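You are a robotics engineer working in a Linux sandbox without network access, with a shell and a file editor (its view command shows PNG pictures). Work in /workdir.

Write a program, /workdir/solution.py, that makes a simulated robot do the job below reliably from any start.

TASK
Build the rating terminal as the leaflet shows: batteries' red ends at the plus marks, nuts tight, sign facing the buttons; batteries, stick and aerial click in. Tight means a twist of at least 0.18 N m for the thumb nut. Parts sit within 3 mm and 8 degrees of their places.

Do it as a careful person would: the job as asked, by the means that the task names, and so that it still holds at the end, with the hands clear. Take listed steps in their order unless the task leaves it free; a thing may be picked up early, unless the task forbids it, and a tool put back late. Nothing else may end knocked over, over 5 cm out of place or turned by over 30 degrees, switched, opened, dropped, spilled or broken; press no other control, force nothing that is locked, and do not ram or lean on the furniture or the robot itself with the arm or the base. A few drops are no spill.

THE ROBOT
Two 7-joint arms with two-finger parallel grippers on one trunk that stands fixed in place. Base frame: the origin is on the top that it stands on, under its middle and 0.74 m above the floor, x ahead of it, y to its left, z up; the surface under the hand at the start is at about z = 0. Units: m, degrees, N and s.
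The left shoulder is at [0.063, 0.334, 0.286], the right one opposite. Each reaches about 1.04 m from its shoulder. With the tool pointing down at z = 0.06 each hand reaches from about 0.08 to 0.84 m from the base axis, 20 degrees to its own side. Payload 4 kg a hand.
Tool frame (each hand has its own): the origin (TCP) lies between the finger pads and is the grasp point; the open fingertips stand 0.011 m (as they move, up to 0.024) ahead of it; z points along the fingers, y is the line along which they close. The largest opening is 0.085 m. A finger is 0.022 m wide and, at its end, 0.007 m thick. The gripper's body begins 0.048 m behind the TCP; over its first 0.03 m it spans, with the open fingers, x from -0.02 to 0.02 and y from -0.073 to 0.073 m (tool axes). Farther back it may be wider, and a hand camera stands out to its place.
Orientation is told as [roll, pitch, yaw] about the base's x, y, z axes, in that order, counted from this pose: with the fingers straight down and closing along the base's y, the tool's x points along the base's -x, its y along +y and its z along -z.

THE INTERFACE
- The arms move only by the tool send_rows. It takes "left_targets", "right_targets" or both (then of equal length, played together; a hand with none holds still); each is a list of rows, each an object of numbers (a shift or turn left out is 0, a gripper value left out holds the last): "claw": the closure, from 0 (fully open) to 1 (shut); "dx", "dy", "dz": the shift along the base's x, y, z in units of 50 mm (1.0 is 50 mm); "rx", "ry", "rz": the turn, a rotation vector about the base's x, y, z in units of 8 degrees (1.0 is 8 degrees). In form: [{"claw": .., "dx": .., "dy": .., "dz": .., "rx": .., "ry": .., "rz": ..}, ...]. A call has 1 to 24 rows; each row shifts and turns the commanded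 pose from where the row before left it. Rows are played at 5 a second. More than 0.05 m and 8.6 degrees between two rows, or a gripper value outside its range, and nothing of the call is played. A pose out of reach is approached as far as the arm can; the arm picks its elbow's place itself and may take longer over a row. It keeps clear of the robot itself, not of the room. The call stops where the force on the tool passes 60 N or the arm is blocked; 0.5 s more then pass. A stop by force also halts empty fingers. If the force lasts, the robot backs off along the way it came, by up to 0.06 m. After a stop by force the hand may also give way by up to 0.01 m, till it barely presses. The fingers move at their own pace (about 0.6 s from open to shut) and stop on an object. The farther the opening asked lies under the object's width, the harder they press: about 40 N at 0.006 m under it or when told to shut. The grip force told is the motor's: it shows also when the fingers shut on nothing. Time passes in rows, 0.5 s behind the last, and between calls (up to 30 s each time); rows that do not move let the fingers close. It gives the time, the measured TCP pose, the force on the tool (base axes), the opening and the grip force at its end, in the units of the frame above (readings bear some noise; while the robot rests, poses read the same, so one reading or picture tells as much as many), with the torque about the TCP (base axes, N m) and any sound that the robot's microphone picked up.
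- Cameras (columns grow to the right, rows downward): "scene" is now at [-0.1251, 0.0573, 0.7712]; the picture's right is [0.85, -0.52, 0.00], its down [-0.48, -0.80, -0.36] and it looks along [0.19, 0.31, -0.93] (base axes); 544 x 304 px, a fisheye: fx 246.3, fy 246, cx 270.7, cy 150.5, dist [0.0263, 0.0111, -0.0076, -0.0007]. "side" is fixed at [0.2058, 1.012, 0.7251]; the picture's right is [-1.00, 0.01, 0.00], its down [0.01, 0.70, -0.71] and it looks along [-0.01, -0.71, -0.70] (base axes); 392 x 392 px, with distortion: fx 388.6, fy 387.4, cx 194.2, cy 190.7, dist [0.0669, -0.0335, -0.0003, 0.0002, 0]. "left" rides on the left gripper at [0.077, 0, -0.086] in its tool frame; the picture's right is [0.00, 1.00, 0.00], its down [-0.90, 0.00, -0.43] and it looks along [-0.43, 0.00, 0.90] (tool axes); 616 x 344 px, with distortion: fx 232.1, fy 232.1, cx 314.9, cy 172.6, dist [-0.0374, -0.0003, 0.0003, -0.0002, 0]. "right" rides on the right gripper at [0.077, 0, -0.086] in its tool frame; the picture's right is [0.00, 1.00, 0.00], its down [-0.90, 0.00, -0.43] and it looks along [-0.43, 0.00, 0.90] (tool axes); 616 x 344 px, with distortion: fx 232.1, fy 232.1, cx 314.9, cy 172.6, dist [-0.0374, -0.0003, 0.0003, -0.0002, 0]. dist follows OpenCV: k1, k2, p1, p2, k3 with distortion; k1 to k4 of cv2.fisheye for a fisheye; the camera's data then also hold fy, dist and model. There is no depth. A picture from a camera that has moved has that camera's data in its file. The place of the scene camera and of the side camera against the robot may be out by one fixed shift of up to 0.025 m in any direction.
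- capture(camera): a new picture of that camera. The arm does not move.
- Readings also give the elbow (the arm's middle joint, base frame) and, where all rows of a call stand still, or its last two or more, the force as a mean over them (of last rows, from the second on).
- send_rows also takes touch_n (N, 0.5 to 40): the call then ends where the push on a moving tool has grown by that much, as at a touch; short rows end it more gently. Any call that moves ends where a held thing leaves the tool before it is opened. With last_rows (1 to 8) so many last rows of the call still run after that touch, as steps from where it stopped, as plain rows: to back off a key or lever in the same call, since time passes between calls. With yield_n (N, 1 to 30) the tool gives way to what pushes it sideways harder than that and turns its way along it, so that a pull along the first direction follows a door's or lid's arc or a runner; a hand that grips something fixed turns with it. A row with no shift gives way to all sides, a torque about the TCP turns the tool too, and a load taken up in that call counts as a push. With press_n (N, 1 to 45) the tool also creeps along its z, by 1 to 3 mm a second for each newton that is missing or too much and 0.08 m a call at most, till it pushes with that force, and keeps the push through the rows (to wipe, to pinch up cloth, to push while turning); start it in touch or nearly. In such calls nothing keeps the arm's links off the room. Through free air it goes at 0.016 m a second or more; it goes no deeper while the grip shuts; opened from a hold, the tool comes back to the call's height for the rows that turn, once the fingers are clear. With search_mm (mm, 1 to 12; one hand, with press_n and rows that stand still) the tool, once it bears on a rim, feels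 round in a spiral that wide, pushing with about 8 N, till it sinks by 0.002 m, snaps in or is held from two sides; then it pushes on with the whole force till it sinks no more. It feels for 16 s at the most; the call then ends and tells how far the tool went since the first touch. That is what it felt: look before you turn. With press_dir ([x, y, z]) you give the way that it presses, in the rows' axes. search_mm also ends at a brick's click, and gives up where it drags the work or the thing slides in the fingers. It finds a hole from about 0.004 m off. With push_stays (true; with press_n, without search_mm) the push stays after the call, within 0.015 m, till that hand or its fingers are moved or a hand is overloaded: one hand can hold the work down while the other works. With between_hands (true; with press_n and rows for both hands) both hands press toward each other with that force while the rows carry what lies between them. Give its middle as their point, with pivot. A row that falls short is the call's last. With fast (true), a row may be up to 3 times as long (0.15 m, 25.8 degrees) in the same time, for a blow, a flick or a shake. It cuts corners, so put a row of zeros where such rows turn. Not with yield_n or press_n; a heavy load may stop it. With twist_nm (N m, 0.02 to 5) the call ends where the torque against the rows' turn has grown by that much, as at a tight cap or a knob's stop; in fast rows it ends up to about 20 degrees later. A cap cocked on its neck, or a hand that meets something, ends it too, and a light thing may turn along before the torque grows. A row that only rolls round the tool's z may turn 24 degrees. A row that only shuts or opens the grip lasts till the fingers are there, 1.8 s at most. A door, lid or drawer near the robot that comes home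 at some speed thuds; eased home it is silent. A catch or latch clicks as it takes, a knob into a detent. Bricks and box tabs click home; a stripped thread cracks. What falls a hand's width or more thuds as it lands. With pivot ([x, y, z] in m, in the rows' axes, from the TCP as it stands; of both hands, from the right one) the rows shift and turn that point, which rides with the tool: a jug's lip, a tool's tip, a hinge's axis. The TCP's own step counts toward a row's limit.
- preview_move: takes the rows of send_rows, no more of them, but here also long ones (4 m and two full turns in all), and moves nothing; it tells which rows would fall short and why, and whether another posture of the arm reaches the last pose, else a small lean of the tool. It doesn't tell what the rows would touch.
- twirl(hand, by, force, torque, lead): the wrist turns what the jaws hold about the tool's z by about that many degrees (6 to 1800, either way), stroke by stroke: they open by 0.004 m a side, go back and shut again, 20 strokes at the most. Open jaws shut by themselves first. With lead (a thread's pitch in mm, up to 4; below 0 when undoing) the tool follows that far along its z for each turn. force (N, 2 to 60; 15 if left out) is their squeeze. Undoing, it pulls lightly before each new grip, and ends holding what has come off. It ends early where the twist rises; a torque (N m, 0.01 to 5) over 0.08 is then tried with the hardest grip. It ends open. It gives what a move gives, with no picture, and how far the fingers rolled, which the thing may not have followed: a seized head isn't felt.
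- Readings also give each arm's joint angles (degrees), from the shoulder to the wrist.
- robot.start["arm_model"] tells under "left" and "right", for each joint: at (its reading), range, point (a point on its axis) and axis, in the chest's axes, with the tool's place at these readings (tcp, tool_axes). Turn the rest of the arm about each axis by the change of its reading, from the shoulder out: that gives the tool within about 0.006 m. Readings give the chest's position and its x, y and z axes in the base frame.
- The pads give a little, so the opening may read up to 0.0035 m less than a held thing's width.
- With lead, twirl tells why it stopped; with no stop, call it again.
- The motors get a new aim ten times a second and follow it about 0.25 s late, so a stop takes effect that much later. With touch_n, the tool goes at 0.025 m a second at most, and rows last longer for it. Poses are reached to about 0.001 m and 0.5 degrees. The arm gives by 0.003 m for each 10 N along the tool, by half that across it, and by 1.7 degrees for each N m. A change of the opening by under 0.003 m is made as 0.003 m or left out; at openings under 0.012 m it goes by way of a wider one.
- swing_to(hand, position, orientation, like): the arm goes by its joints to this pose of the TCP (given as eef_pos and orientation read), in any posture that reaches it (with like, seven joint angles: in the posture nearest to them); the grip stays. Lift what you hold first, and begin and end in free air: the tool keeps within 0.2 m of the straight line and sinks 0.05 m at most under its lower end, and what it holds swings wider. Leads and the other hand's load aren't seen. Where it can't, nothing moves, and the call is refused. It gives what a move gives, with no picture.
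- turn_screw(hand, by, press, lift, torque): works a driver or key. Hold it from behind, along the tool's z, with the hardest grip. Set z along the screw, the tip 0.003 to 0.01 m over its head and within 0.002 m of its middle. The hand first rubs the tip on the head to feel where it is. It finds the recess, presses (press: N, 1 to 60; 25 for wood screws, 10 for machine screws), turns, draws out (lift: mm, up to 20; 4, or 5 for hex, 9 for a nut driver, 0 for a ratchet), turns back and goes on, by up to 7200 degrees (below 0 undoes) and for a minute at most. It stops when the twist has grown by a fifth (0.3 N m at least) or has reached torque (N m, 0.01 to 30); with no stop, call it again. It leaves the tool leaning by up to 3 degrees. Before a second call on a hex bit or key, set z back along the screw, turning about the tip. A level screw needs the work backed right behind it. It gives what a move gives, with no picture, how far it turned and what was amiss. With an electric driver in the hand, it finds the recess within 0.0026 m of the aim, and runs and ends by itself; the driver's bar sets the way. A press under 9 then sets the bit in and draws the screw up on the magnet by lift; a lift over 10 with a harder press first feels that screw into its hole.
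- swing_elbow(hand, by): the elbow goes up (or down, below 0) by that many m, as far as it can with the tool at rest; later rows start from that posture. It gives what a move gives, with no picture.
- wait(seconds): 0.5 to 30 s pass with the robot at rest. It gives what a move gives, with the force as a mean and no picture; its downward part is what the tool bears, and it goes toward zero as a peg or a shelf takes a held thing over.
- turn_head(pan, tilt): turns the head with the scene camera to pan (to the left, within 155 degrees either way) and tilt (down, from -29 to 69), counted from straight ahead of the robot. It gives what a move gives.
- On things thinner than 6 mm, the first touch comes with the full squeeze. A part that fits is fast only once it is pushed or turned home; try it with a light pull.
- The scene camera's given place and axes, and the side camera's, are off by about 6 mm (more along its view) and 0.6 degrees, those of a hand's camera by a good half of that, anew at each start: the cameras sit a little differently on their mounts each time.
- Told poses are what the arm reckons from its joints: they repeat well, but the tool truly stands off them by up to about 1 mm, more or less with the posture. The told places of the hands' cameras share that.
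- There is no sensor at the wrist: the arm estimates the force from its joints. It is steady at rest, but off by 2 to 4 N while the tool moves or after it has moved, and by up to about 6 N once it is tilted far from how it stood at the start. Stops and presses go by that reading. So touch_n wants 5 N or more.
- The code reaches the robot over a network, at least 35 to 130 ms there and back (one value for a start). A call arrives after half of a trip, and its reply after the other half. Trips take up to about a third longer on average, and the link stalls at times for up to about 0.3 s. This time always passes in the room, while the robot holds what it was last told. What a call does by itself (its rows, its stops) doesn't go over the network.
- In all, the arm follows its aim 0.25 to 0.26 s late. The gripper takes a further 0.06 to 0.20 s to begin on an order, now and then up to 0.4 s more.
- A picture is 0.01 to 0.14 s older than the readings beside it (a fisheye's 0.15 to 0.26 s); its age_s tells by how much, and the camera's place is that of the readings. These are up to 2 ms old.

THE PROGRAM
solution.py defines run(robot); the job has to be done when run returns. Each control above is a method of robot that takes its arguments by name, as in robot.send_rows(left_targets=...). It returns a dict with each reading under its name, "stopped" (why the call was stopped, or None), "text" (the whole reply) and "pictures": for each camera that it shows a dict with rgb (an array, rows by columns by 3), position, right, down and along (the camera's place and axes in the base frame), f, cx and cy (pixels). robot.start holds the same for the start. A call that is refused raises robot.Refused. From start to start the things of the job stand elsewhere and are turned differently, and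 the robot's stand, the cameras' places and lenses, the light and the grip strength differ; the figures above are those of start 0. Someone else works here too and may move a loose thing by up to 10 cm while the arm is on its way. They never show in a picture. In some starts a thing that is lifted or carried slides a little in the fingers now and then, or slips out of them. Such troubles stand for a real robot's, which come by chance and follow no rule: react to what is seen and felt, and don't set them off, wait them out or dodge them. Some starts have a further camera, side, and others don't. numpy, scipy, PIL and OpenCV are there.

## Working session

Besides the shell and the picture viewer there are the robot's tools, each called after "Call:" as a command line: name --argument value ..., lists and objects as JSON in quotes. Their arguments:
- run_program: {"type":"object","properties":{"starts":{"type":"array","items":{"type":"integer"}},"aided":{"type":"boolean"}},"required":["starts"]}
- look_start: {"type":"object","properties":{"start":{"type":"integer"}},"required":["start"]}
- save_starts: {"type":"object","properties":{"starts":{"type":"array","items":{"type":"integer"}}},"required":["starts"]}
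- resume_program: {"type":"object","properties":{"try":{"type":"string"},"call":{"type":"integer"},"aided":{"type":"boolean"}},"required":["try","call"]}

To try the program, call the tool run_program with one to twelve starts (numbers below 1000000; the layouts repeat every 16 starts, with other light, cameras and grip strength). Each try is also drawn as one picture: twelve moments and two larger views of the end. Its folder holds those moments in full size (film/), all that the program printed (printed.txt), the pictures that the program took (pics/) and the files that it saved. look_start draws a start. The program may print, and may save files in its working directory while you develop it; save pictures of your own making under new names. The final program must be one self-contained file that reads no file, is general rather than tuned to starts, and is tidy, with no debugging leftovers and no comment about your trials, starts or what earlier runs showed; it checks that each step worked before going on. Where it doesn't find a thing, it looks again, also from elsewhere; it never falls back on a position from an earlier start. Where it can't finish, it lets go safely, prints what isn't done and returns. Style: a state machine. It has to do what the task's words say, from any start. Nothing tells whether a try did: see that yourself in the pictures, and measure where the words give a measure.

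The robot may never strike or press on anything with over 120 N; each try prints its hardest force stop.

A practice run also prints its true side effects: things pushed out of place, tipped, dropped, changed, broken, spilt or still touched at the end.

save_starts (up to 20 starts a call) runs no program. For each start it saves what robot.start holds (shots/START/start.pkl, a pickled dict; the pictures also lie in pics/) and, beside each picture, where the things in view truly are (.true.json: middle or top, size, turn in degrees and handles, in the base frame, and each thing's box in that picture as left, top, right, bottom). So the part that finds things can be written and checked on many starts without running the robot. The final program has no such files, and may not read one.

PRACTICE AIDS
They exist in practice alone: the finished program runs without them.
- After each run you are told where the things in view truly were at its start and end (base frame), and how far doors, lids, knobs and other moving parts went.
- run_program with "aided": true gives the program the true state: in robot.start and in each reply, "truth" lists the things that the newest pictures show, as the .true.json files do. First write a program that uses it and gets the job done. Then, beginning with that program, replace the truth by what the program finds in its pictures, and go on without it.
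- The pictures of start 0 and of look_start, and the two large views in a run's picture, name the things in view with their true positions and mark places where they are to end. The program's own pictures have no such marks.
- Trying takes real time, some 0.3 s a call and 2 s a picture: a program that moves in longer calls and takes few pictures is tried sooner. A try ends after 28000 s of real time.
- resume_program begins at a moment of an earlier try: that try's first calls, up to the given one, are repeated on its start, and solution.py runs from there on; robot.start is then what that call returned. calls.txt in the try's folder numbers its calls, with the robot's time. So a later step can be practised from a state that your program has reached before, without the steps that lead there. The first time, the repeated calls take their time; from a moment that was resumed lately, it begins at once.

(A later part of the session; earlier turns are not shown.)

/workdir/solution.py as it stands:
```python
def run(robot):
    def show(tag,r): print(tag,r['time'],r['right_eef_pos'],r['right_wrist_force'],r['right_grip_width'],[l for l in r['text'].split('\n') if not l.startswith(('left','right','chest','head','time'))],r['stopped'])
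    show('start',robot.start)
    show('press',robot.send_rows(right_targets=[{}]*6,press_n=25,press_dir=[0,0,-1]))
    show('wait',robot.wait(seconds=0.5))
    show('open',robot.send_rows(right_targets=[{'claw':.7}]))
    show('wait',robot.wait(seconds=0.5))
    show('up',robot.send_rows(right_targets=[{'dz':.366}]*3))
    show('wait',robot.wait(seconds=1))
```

```bash
cd /workdir; wc -l src/*.py dev/*.py; cat dev/mk.sh; cat dev/harness.py
```

```text
    13 src/00_head.py
   325 src/10_geometry.py
   118 src/15_models.py
   230 src/20_vision.py
   222 src/25_finding.py
   186 src/30_arm.py
   138 src/35_parts.py
   259 src/40_job.py
    42 dev/ba.py
    44 dev/base.py
     7 dev/c1.py
    24 dev/d1.py
     6 dev/d2.py
    12 dev/data.py
    33 dev/e1.py
    28 dev/e2.py
    21 dev/e3.py
    18 dev/e4.py
    13 dev/g1.py
    28 dev/g2.py
    36 dev/g3.py
    40 dev/g4.py
    12 dev/g5.py
    33 dev/g6.py
     9 dev/g7.py
    12 dev/g8.py
    91 dev/harness.py
     4 dev/l1.py
    22 dev/lib0.py
    58 dev/mock.py
    16 dev/mont.py
    27 dev/p1.py
     7 dev/p2.py
    26 dev/r1.py
    22 dev/st.py
     8 dev/t1.py
    19 dev/w1.py
    53 dev/x.py
  2262 total
#!/bin/bash
# usage: mk.sh [RESUME path] [STOP expr] [VERBOSE]
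cd /workdir; cat src/[0-4]*.py dev/harness.py > solution.py
R=${1:+$(realpath $1)}
echo "RESUME='$R'; VERBOSE=${3:-0}; STOP=lambda job,state: ${2:-False}" >> solution.py
[ -n "$EXTRA" ] && cat $EXTRA >> solution.py
python -m py_compile solution.py && rm -rf __pycache__

# ======================= dev harness (not part of the final program)
import pickle, sys, types, io, os, glob, time
_G=globals(); _m=types.ModuleType('sol'); _m.__dict__.update(_G); sys.modules['sol']=_m
for _v in list(_G.values()):
    if isinstance(_v,type) and _v.__module__==__name__: _v.__module__='sol'
np.set_printoptions(precision=2,suppress=True,linewidth=200)
_LOG=open('log.txt','w')
def log(*a): print(*a,file=_LOG,flush=True)
def _consts():
    c={}
    for k,v in _G.items():
        if isinstance(v,(Shape,Flat,Small,Kind)): c[k]=v
    return c
class _Spy:
    def __init__(s,r): s._r=r; s.start=r.start; s.Refused=r.Refused; s.n=0; s.t=r.start['time']; s.last=None; s.truth=r.start.get('truth')
    def __getattr__(s,name):
        def f(**k):
            s.n+=1
            try: r=getattr(s._r,name)(**k)
            except s.Refused as e: log('   REFUSED',name,e); raise
            s.t=r.get('time',s.t)
            if r.get('truth'): s.truth=r['truth']
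            if name=='capture': s.last=s.n; return r
            extra=[l for l in r['text'].split('\n') if l and not l.startswith(('left joints','right joints','left_','right_','chest','head','time','truth','every row'))]
            extra=[l.split(';')[0].replace('the force on the tool changed by as much as was asked','TOUCH') if 'as was asked' in l else l for l in extra]
            opt={a:b for a,b in k.items() if not a.endswith('targets') and a!='press_dir'}
            h=k.get('hand') or ('left' if 'left_targets' in k else 'right')
            rows=k.get(h+'_targets',[]); claw=rows and 'claw' in rows[-1]
            if name=='preview_move':
                if extra: log(f'   #{s.n} preview',extra)
            elif extra or (opt and _STATE!='pick') or (claw and rows[-1]['claw']>.99) or VERBOSE:
                log(f'   #{s.n} {s.t} {h[0]} {name if name!="send_rows" else len(rows)}',opt,'z',round(r[h+'_eef_pos'][2]*1e3,1),'F',r[h+'_wrist_force'],*([np.array(r[h+'_eef_pos'][:2])*1e3,'M',r[h+'_torque']] if VERBOSE else []),'w',r[h+'_grip_width'],r[h+'_grasp_force'],*extra,*([r[h+'_joint angles']] if VERBOSE else []))
            return r
        return f
def _save(job,state):
    ids={id(v):k for k,v in _consts().items()}; ids[id(job.robot)]='ROBOT'
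    class P(pickle.Pickler):
        def persistent_id(s,o): return ids.get(id(o))
    os.makedirs('states',exist_ok=True)
    tones={id(v):v.__dict__.pop('tones',None) for v in job.views}
    for v in job.views: v.rgb=v.rgb.astype(np.uint8)
    P(open(f'states/{job.robot.n:04d}_{state.__name__}.pkl','wb')).dump((job,state.__name__,job.robot.n))
    for v in job.views:
        v.rgb=v.rgb.astype(np.float32)
        if tones[id(v)] is not None: v.tones=tones[id(v)]
def _load(path,robot):
    c=dict(_consts(),ROBOT=robot)
    class U(pickle.Unpickler):
        def persistent_load(s,k): return c[k]
        def find_class(s,m,n): return _G[n] if n in _G and m=='sol' else super().find_class(m,n)
    job,name,n=U(open(path,'rb')).load()
    for v in job.views: v.rgb=v.rgb.astype(np.float32)
    return job,name,n
_fit=fit; _SPY=None; _STATE=''
def fit(views,shape,T,others,leeway,spans,about=None,expected=None):
    T2,q=_fit(views,shape,T,others,leeway,spans,about,expected)
    if _STATE in('align',):
        A=about if about is not None else frame(None,carry(T,shape.middle)); d=to_twist(inverse(A)@T2@inverse(T)@A)
        log(f'     fit#{_SPY.last} {"held" if about is not None else "guide"} q={q:.2f} d',d[:3]*1e3,np.degrees(d[3:]))
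    return T2,q
def _truth(job,t):
    if t is None or t.pose is None: return ''
    c=carry(t.pose,t.shape.middle); s=f'{c*1e3} tip{angle(t.pose[:3,2],EZ):.0f}'
    tr=job.robot.truth
    if tr:
        x=min(tr,key=lambda x:length(c-x['centre'])); s+=f' | {x["name"]} {np.round((x["centre"]-c)*1e3,1)} t{x["tilt"]}'
    return s
def run(robot):
    global _SPY,_STATE
    _SPY=spy=_Spy(robot)
    if RESUME and robot.start['time']>0:
        job,name,spy.n=_load(RESUME,spy); state=getattr(job,name); job.left.readings.update({k:v for k,v in robot.start.items() if k!='pictures'})
        fresh=parts_list(job.case)
        for a,b in zip(job.parts,fresh):
            a.kind,a.finder,a.shape,a.home=b.kind,b.finder,b.shape,b.home; a.seat[:3,3]=b.seat[:3,3]
    else:
        job=Job(spy); state=job.rise
    while state is not None:
        _STATE=state.__name__; _save(job,state); t0=time.process_time()
        if STOP(job,state): break
        log(f'[{spy.n} t={spy.t}] {_STATE}',job.part.name if job.part else '',_truth(job,job.part) if _STATE in('pick','choose','approach') else '')
        if _STATE=='bring': m=job.move; log('     move',m.arm.side,f'cost {m.cost:.1f} tilt {angle(m.pick.tool[:3,2],-EZ):.0f},{angle(m.place.tool[:3,2],-EZ):.0f} open {m.pick.opening*1e3:.0f},{m.place.opening*1e3:.0f}',np.array(m.arm.postures([m.place.tool])).ravel())
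        if _STATE in('insert','release','tighten') and job.held is not None: log(f'     short {job.short()*1e3:.1f}')
        state=job.step(state) if hasattr(job,'step') else state()
        if _STATE=='find_parts':
            for t in job.things: log('    ',t.name,_truth(job,t))
        if _STATE=='calibrate':
            for a in job.arms: d=to_twist(inverse(NOMINAL_MOUNT)@a.mount); log('    ',a.side,d[:3]*1e3,np.degrees(d[3:]),a.offset*1e3)
        if time.process_time()-t0>4: log(f'     cpu {time.process_time()-t0:.0f}')
    print('fitted',sum(t.fitted for t in job.parts),'time',spy.t)
```

```bash
cd /workdir; cat src/00_head.py src/10_geometry.py src/15_models.py
```

```text
"""Builds the rating terminal with two arms and their hand cameras."""

import collections
import copy
import functools
import itertools

import cv2
import numpy as np
from scipy.ndimage import gaussian_filter1d
from scipy.spatial.transform import Rotation


# --------------------------------------------------------------------------- geometry

MM = 0.001
EX, EY, EZ = np.eye(3)
TOOL_DOWN = np.diag([-1.0, 1.0, -1.0])


def unit(v):
    return np.asarray(v, float) / (np.linalg.norm(v, axis=-1, keepdims=True) + 1e-12)


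def length(v):
    return float(np.linalg.norm(v))


def lengths(v):
    return np.sqrt((v * v).sum(-1))


def wrap(degrees):
    return (degrees + 180.0) % 360.0 - 180.0


def frame(rotation=None, origin=(0, 0, 0)):
    T = np.eye(4)
    if rotation is not None:
        T[:3, :3] = rotation
    T[:3, 3] = origin
    return T


def shift(x, y, z):
    return frame(None, (x, y, z))


def turn(axis, degrees):
    return frame(cv2.Rodrigues(unit(axis) * np.radians(degrees))[0])


def level(x, y, z, yaw):
    return shift(x, y, z) @ turn(EZ, yaw)


def axes(x, z, origin=(0, 0, 0)):
    """The frame with this z axis whose x axis is nearest to x."""
    z = unit(z)
    y = unit(np.cross(z, x))
    return frame(np.column_stack([np.cross(y, z), y, z]), origin)


def moved(T, step):
    """T shifted by step along the base's axes."""
    return frame(T[:3, :3], T[:3, 3] + step)


def inverse(T):
    return frame(T[:3, :3].T, -T[:3, :3].T @ T[:3, 3])


def carry(T, points):
    return np.asarray(points, float) @ T[:3, :3].T + T[:3, 3]


def from_twist(v):
    return frame(cv2.Rodrigues(np.array(v[3:6], float))[0], v[:3])


def to_twist(T):
    return np.r_[T[:3, 3], Rotation.from_matrix(T[:3, :3]).as_rotvec()]


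def yaw_of(T):
    return float(np.degrees(np.arctan2(T[1, 0], T[0, 0])))


def angle(a, b):
    return float(np.degrees(np.arccos(np.clip(np.dot(unit(a), unit(b)), -1, 1))))


def apart(A, B):
    """Distance (m) and angle (degrees) between two frames."""
    v = to_twist(inverse(A) @ B)
    return length(v[:3]), float(np.degrees(length(v[3:])))


# --------------------------------------------------------------------------- shapes

class Solid:
    """A box, or with two radii a cone or cylinder along z, given in mm.

    bores (x, y, radius) run through it along z. edges says which of its edges pictures are
    matched with: "all", "upper" (not the lower face's), "top" (the upper face's only) or None.
    """

    def __init__(self, lo, hi, colour, edges, bores=(), radii=None):
        self.lo, self.hi = np.array(lo, float) * MM, np.array(hi, float) * MM
        self.colour, self.edges = colour, edges
        self.bores = np.array(bores, float).reshape(-1, 3) * MM
        self.middle, self.half = (self.lo + self.hi) / 2, (self.hi - self.lo) / 2
        self.radii = None if radii is None else np.array(radii, float) * MM
        self.flare = 0 if radii is None else (self.radii[1] - self.radii[0]) / (2 * self.half[2])

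    def radius(self, z):
        return self.radii[0] + self.flare * (z - self.lo[2])

    def outline(self, spacing):
        """Points on its edges, and the edges' directions there."""
        heights = [self.hi[2]] + ([self.lo[2]] if self.edges == "all" else [])
        parts = [ring((x, y, z), r - 3e-5, spacing) for x, y, r in self.bores for z in (self.lo[2], self.hi[2])]
        if self.radii is not None:
            return parts + [ring((*self.middle[:2], z), self.radius(z) + 3e-5, spacing) for z in heights]
        (x0, y0, z0), (x1, y1, z1) = self.lo, self.hi
        corners = [(x0, y0), (x1, y0), (x1, y1), (x0, y1)]
        for a, b in zip(corners, corners[1:] + corners[:1]):
            parts += [segment((*a, z), (*b, z), spacing) for z in heights]
            if self.edges != "top":
                parts.append(segment((*a, z0), (*a, z1), spacing))
        return parts

    def flanks(self, eye, spacing):
        """A round solid's two silhouette lines as seen from eye."""
        to_eye = eye[:2] - self.middle[:2]
        cosine = self.radius(eye[2]) / length(to_eye)
        if abs(cosine) > 0.9:
            return []
        lines = []
        for a in np.arctan2(to_eye[1], to_eye[0]) + np.array([-1, 1]) * np.arccos(cosine):
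            foot, head = self.middle[:2] + np.outer(self.radii + 3e-5, (np.cos(a), np.sin(a)))
            lines.append(segment((*foot, self.lo[2]), (*head, self.hi[2]), spacing))
        return lines

    def trace(self, eye, rays):
        """Distance along each ray to the surface (inf for a miss), and the normal there."""
        near, far = (self.lo - eye) / rays, (self.hi - eye) / rays
        near, far = np.minimum(near, far), np.maximum(near, far)
        if self.radii is not None:
            enter, leave = pierce(eye, rays, self.middle, self.radius(eye[2]), self.flare)
            near[:, :2], far[:, :2] = enter[:, None], leave[:, None]
        face, t, end = near.argmax(1), near.max(1), far.min(1)
        t = np.where((t <= end) & (t > 0), t, np.inf)
        normal = -np.eye(3)[face] * np.sign(rays)
        spot = eye + rays * np.where(np.isfinite(t), t, 0)[:, None]
        if self.radii is not None:
            outward = unit(unit((spot - self.middle) * (1, 1, 0)) - self.flare * EZ)
            normal = np.where((face < 2)[:, None], outward, normal)
        for bore in self.bores:
            inside = np.flatnonzero(np.isfinite(t) & (lengths(spot[:, :2] - bore[:2]) < bore[2]))
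            leave = pierce(eye, rays[inside], bore, bore[2], 0)[1]
            t[inside] = np.where(leave < end[inside], leave, np.inf)
            normal[inside] = unit((bore - eye - rays[inside] * np.minimum(leave, 9)[:, None]) * (1, 1, 0))
        return t, normal

    def corners(self):
        """Points whose convex hull is the solid."""
        if self.radii is None:
            return np.array(list(itertools.product(*zip(self.lo, self.hi))))
        return np.concatenate([ring((*self.middle[:2], z), r, r * 0.4)[0]
                               for z, r in zip((self.lo[2], self.hi[2]), self.radii)])

    def skin(self, spacing):
        """Points all over its surface."""
        x, y, z = (np.linspace(a, b, 1 + int(np.ceil((b - a) / spacing - 0.05))) for a, b in zip(self.lo, self.hi))
        grid = np.stack(np.meshgrid(x, y, z), -1).reshape(-1, 3)
        points = grid[(np.abs(grid - self.middle) > self.half - 1e-6).any(1)]
        if self.radii is None:
            return points
        faces = points[lengths(points[:, :2] - self.middle[:2]) < self.radius(points[:, 2]) - 1e-4]
        return np.concatenate([faces] + [ring((*self.middle[:2], h), self.radius(h), spacing)[0] for h in z])

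    def facets(self, area):
        """For each face: evenly spread points, one for about each `area`, and their normals times their areas."""
        def spread(size):
            k = np.arange(max(5, round(size / area)))[:, None]
            return (k + 0.5) / len(k), (0.618 * k + 0.3) % 1, np.full(k.shape, size / len(k))

        for side, (a, b, c) in itertools.product((-1, 1), ((EX, EY, EZ), (EY, EZ, EX), (EZ, EX, EY))):
            if self.radii is None:
                u, v, size = spread(4 * (a @ self.half) * (b @ self.half))
                yield self.middle + ((2 * u - 1) * a + (2 * v - 1) * b + side * c) * self.half, side * c * size
            elif c is EZ:
                radius = self.radii[(side + 1) // 2]
                u, v, size = spread(np.pi * radius ** 2)
                yield self.middle + side * c * self.half + radius * np.sqrt(u) * compass(360 * v), side * c * size
            elif c is EX:
                u, v, size = spread(2 * np.pi * self.radii.mean() * self.half[2])
                outward, z = side * compass(180 * v), (2 * u - 1) * self.half[2]
                yield self.middle + z * EZ + self.radius(self.middle[2] + z) * outward, (outward - self.flare * EZ) * size


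def compass(degrees):
    return np.cos(np.radians(degrees)) * EX + np.sin(np.radians(degrees)) * EY


def ring(centre, radius, spacing):
    a = np.linspace(0, 2 * np.pi, max(8, int(2 * np.pi * radius / spacing + 0.37)), endpoint=False)
    return centre + radius * np.c_[np.cos(a), np.sin(a), 0 * a], np.c_[-np.sin(a), np.cos(a), 0 * a]


def segment(a, b, spacing):
    a, b = np.array(a, float), np.array(b, float)
    n = int(length(b - a) / spacing + 0.37)
    return a + np.outer((np.arange(n) + 0.5) / max(n, 1), b - a), np.tile(unit(b - a), (n, 1))


def pierce(eye, rays, centre, radius, flare):
    """Where rays enter and leave an endless upright cone that has this radius at the eye's height."""
    o, growth = eye[:2] - centre[:2], flare * rays[:, 2]
    a = (rays[:, :2] ** 2).sum(1) - growth ** 2 + 1e-18
    b = rays[:, :2] @ o - growth * radius
    disc = b * b - a * (o @ o - radius * radius)
    root = np.sqrt(np.maximum(disc, 0))
    enter = np.where((a < 0) & (growth < 0), -np.inf, (-b - root) / a)
    leave = np.where((a < 0) & (growth > 0), np.inf, (-b + root) / a)
    return np.where(disc > 0, enter, np.inf), np.where(disc > 0, leave, -np.inf)


def box(x, y, size_x, size_y, z0, z1, colour, edges="upper", bores=()):
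    return Solid((x - size_x / 2, y - size_y / 2, z0), (x + size_x / 2, y + size_y / 2, z1), colour, edges, bores)


def cone(x, y, r0, r1, z0, z1, colour, edges="upper", bore=0):
    r = max(r0, r1)
    return Solid((x - r, y - r, z0), (x + r, y + r, z1), colour, edges, [(x, y, bore)] if bore else (), (r0, r1))


def rod(x, y, radius, z0, z1, colour, edges="upper", bore=0):
    return cone(x, y, radius, radius, z0, z1, colour, edges, bore)


def patch(x, y, size_x, size_y, z, colour):
    return box(x, y, size_x, size_y, z, z + 0.05, colour, "top")


class Shape:
    """A rigid body made of solids."""

    def __init__(self, solids):
        self.solids = solids
        self.lo, self.hi = np.min([s.lo for s in solids], 0), np.max([s.hi for s in solids], 0)
        self.middle, self.reach = (self.lo + self.hi) / 2, length(self.hi - self.lo) / 2
        self.middles, self.halves = np.array([s.middle for s in solids]), np.array([s.half for s in solids])
        self.round = np.array([s.radii is not None for s in solids])
        self.corners = np.concatenate([s.corners() for s in solids])
        self.outlines = {}

    def outline(self, eye, spacing):
        if spacing not in self.outlines:
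            self.outlines[spacing] = [p for s in self.solids if s.edges for p in s.outline(spacing)]
        parts = self.outlines[spacing] + [p for s in self.solids if s.radii is not None and s.edges in ("all", "upper")
                                          for p in s.flanks(eye, spacing)]
        return np.concatenate([p[0] for p in parts]), np.concatenate([p[1] for p in parts])

    def tinted(self):
        """For each of its paints, the brightest last: points on the painted surface, and their normals times their areas."""
        area, found = (length(self.hi - self.lo) / 9) ** 2, []
        for name, paint in reversed(PAINTS.items()):
            facets = [facet for s in self.solids if s.colour == paint for facet in s.facets(area)]
            if facets:
                points, areas = (np.concatenate(column) for column in zip(*facets))
                bare = self.gap(points + 0.3 * MM * unit(areas)) > 0
                found.append((name, points[bare], areas[bare]))
        return found

    def gap(self, points):
        """Signed distance of each point from the nearest solid."""
        offset = np.abs(points[:, None] - self.middles)
        q = offset - self.halves
        q[:, self.round, 0] = lengths(offset[:, self.round, :2]) - self.halves[self.round, 0]
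        q[:, self.round, 1] = -1.0
        return (lengths(np.maximum(q, 0)) + np.minimum(q.max(2), 0)).min(1)

    def balls(self, spacing):
        """Its surface as balls (x, y, z, radius) of no size."""
        points = np.concatenate([s.skin(spacing) for s in self.solids if s.half[2] > 0.1 * MM])
        return np.c_[points, np.zeros(len(points))]


def clearance(poses, balls, bodies, enough):
    """How far balls (x, y, z, radius), taken to each of the poses, stay off the table and the bodies."""
    points = np.concatenate([carry(T, balls[:, :3]) for T in poses])
    radii = np.tile(balls[:, 3], len(poses))
    least = min(enough, (points[:, 2] - radii).min())
    lo, hi = (points - radii[:, None]).min(0), (points + radii[:, None]).max(0)
    for shape, T in bodies:
        centre = carry(T, shape.middle)
        if length(centre - np.clip(centre, lo, hi)) > shape.reach + least:
            continue
        local = carry(inverse(T), points)
        near = np.flatnonzero(lengths(local - np.clip(local, shape.lo, shape.hi)) - radii < max(least, 1e-9))
        if len(near):
            least = min(least, (shape.gap(local[near]) - radii[near]).min())
    return float(least)


def unseen(bodies):
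    return [index for index, (shape, _) in enumerate(bodies) if shape.solids[0].colour == UNSEEN]


def aimed_at(eye, rays, centre, radius):
    """Indices of the unit rays that pass through a ball."""
    to_centre = centre - eye
    far = to_centre @ to_centre - radius * radius
    return np.arange(len(rays)) if far <= 0 else np.flatnonzero(rays @ to_centre > np.sqrt(far))


def cast(bodies, eye, rays):
    """Distance, shaded colour and body index (-1: the table) that unit rays from eye meet."""
    depth = np.where(rays[:, 2] < -1e-6, eye[2] / np.maximum(-rays[:, 2], 1e-6), 9.0)
    colour, owner = np.tile(np.array(WOOD, float), (len(rays), 1)), np.full(len(rays), -1)
    for index, (shape, T) in enumerate(bodies):
        near = aimed_at(eye, rays, carry(T, shape.middle), shape.reach)
        if not len(near):
            continue
        local_eye, local = (eye - T[:3, 3]) @ T[:3, :3], rays[near] @ T[:3, :3] + 1e-12
        for solid in shape.solids:
            some = aimed_at(local_eye, local, solid.middle, length(solid.half))
            if not len(some):
                continue
            t, normal = solid.trace(local_eye, local[some])
            first = t < depth[near[some]]
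            hit = near[some[first]]
            depth[hit], owner[hit] = t[first], index
            colour[hit] = np.outer(0.62 + 0.38 * (normal[first] @ T[2, :3]), solid.colour)
    return depth, colour, owner


# --------------------------------------------------------------------------- the things (sizes in mm)

WOOD, WHITE, STEEL, BLACK = (200, 170, 120), (225, 228, 228), (205, 205, 205), (36, 37, 40)
HOLE, SLATE, GREY, BRASS = (6, 6, 8), (105, 113, 124), (132, 139, 149), (185, 145, 35)
UNSEEN = (20, 20, 20)  # marks solids that only hide things: their edges are never matched
PAINTS = {"red": (200, 38, 30), "orange": (230, 120, 20), "yellow": (230, 200, 35), "teal": (22, 150, 160),
          "green": (35, 155, 55), "purple": (105, 38, 165), "blue": (25, 78, 180), "black": BLACK}
BUTTON_COLOURS = ("red", "orange", "yellow", "teal", "green")
SIDES = (-1, 1)
BAYS, BAY_Y, MARK_X, MARK_Y = (-67, 0, 67), 36, 20, 16
FLOOR, RAILS, RIM = 7.2, 10.6, 28.6
STUD_X, STUD_Y, BUTTON_Y, BUTTON_PITCH, BLOCK_Y, SOCKET_X = 113, 36, -34, 42, 46, 66
PLATE_TOP, BOARD_TOP, TRAY_TOP = 5, 3, 12


def case_shape():
    wall, shaded = (130, 140, 155), (70, 78, 92)
    solids = [box(0, 0, 264, 134, 0, FLOOR, SLATE, None)]
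    solids += [box(0, BUTTON_Y + side * 15, 236, 6, FLOOR, RAILS, (128, 138, 150), "top") for side in SIDES]
    for side in SIDES:
        solids += [box(0, side * 68.1, 270, 3.8, 0, RIM, wall, "all"), box(side * 133.1, 0, 3.8, 132.4, 0, RIM, wall, "all"),
                   rod(side * STUD_X, STUD_Y, 7, FLOOR, RIM - 0.1, shaded), rod(side * STUD_X, STUD_Y, 7, RIM - 0.1, RIM, wall, "top"),
                   rod(side * STUD_X, STUD_Y, 2.8, RIM, 43, STEEL), rod(side * 110, BUTTON_Y, 2.3, FLOOR, 19, shaded, None)]
    for x in BAYS:
        solids.append(box(x, BAY_Y, 36, 8, FLOOR, 10.5, BLACK))
        for side in SIDES:
            solids += [patch(x + side * MARK_X, MARK_Y, 9.2, 2.6, FLOOR, (235, 170, 160)),
                       box(x + side * 27.3, BAY_Y, 2.3, 10, FLOOR, 20.5, shaded, None),
                       patch(x + side * 27.3, BAY_Y, 2.3, 10, 20.5, STEEL)]
            solids += [box(x + side * 18, BAY_Y + across * 9, 5.7, 2.7, FLOOR, 18, BLACK) for across in SIDES]
    return Shape(solids)


def board_shape():
    solids = [box(0, 0, 236, 42, 0, BOARD_TOP, (35, 130, 60), "all", [(side * 110, 0, 2.95) for side in SIDES])]
    solids += [rod(k * BUTTON_PITCH, 0, 8.9, BOARD_TOP, 12, (55, 55, 60), "all", 4.1) for k in range(-2, 3)]
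    for side in SIDES:
        solids += [box((k - 1.5) * BUTTON_PITCH, side * 11.7, 9, 7, BOARD_TOP, 4, (50, 52, 55), "top") for k in range(4)]
        solids.append(patch(0, side * 17, 200, 3, BOARD_TOP, (175, 165, 70)))
    return Shape(solids)


def plate_shape():
    holes = [(k * BUTTON_PITCH, BUTTON_Y, 14.7) for k in range(-2, 3)] + [(side * STUD_X, STUD_Y, 3.3) for side in SIDES]
    solids = [box(0, 0, 270, 140, 0, PLATE_TOP, WHITE, "all", holes),
              box(0, BLOCK_Y, 82, 18, PLATE_TOP, 20, WHITE), patch(0, BLOCK_Y, 71, 4.7, 20, BLACK),
              box(-SOCKET_X, BLOCK_Y, 22, 14, PLATE_TOP, 18, (50, 50, 50), "all"), patch(-SOCKET_X, BLOCK_Y, 12.7, 5.3, 18, HOLE),
              rod(SOCKET_X, BLOCK_Y, 5, PLATE_TOP, 11, BRASS, "all"), rod(SOCKET_X, BLOCK_Y, 2.8, 11, 18, BRASS)]
    solids += [patch((k - 2) * BUTTON_PITCH, -10, 30, 8, PLATE_TOP, PAINTS[name]) for k, name in enumerate(BUTTON_COLOURS)]
    return Shape(solids)


def tray_shape():
    solids = [box(0, 0, 250, 210, 0, TRAY_TOP, GREY, "all"), box(0, 87, 84, 20, TRAY_TOP, 28, GREY)]
    solids += [rod(50 * k, -80, 4.3, TRAY_TOP, TRAY_TOP + 0.05, HOLE, "top") for k in range(-2, 3)]
    solids += [box(38 * k + 19, y, 5, 3, TRAY_TOP, 16, GREY, None) for k in range(-3, 3) for y in (-34, -15)]
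    return Shape(solids)


def button_shape(paint):
    return Shape([rod(0, 0, 3.7, 0, 7, paint, None), rod(0, 0, 17.2, 7, 10, paint, "all"),
                  rod(0, 0, 14, 10, 27, paint), cone(0, 0, 14, 12.2, 27, 30, paint)])


CASE, BOARD, PLATE, TRAY = case_shape(), board_shape(), plate_shape(), tray_shape()
BATTERY = Shape([rod(0, 0, 7, -24.5, 9, BLACK, "all"), rod(0, 0, 7, 9, 24.5, PAINTS["red"], "all")])
NUT = Shape([rod(0, 0, 12.8, -7, 7, BLACK, "all", 3.2)])
STICK = Shape([box(0, 0, 12, 4.5, 0, 9, (165, 165, 170)), box(0, 0, 17.4, 8.6, 9, 41.7, PAINTS["purple"], "all")])
AERIAL = Shape([rod(0, 0, 6.3, 0, 28, BLACK, "all"), cone(0, 0, 6.3, 3.9, 28, 79, BLACK)])
SIGN = Shape([box(0, 0, 70, 4, 0, 75, PAINTS["blue"], "all")])
LEAFLET = Shape([box(0, 75 + 6.5 * k, 434, 194 - 13 * k, 22.5 * k, 22.5 * k + 22.5, UNSEEN, None) for k in range(12)])
WALL = Shape([box(0, -100, 3000, 200, 0, 1500, UNSEEN, None)])
TRUNK = Shape([rod(0, 0, 51, 0, 50, UNSEEN, None), rod(0, 0, 44, 50, 88, UNSEEN, None), box(-21, 0, 158, 56, 86, 109, UNSEEN, None),
               box(-25, 0, 85, 34, 109, 400, UNSEEN, None), box(-90, 0, 140, 150, 400, 850, UNSEEN, None)]
              + [rod(60, side * 330, 48, 0, 340, UNSEEN, None) for side in SIDES])

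NOMINAL_MOUNT = frame(Rotation.from_euler("ZXZ", (-90, 25.5, 180), degrees=True).as_matrix(), (0.077, 0, -0.0857))
FULL_OPENING = 0.085


def fingertip(width):
    """How far the fingertips stand ahead of the TCP at this opening."""
    return np.sqrt(0.0575 ** 2 - (width / 2 - 0.0057) ** 2) - 0.033


def finger_shape(width, matched=False):
    """The fingers as their own camera sees them: to match with a picture, or to hide what is behind."""
    y, tip = width / 2 / MM, fingertip(width) / MM
    solids = []
    for side in SIDES:
        if matched:
            solids += [box(0, side * (y + 4.15), 22, 5.1, tip - 37.5, tip - 3.5, (250, 250, 250), "all"),
                       box(0, side * (y + 0.8), 21.8, 1.6, tip - 37.5, tip - 3.5, BLACK, "all"),
                       box(0, side * (y + 0.8), 15, 1.6, tip - 3.5, tip - 0.4, BLACK, None),
                       box(0, side * (y + 10), 15, 6.5, tip - 39.5, tip - 7.5, BLACK, "all")]
        else:
            solids += [box(0, side * (y + 3.6), 22.6, 7.2, tip - 38, tip - 2.5, UNSEEN, None),
                       box(0, side * (y + 7), 16, 14, tip - 40, tip + 0.3, UNSEEN, None)]
        solids += [box(0, side * (y + 18), 28, 32, tip - 62, tip - 42, UNSEEN, None),
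                   box(0, side * (37 + y / 2), 40, 64 + y / 4, -95, tip - 56, UNSEEN, None)]
    return Shape(solids + [box(0, 0, 72, 80, -150, -68, UNSEEN, None)])


@functools.lru_cache(maxsize=None)
def hand_balls(width):
    """The gripper, its camera and the wrist as balls (x, y, z, radius) in the tool's frame."""
    y, tip = width / 2 / MM, fingertip(width) / MM
    half = [(x, y + dy, tip, 0) for x in (-11, -5.5, 0, 5.5, 11) for dy in (0, 3.7, 7.4)]
    half += [(x, y + 3.7, tip - z, 3.7) for x in (-7.5, -2.5, 2.5, 7.5) for z in range(4, 39, 5)]
    half += [(x, y + 7.3 + max(0, z - 14) * 0.3, tip - z, 6) for x in (-3, 3) for z in range(13, 45, 6)]
    half += [(x, y + dy, tip - 50, 9) for x in (-7, 7) for dy in (9, 23)]
    half += [(x, (y + 23) * (1 - t) + (55 + y / 5) * t, (tip - 50) * (1 - t) - 85 * t, 10) for x in (-9, 9) for t in (0.33, 0.67, 1)]
    half += [(x, y / 2 + 12, tip / 2 - 52, 12) for x in (-8, 8)] + [(62, 25, -160, 24), (0, 10, -102, 38)]
    rest = [(80, 0, -97, 22), (55, 0, -118, 16), (-48, 0, -110, 22), (0, 0, -140, 42)] + [(0, 0, -z, 48) for z in (185, 230, 275, 320)]
    half = np.array(half, float)
    return np.concatenate([half, half * (1, -1, 1, 1), np.array(rest, float)]) * MM
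```

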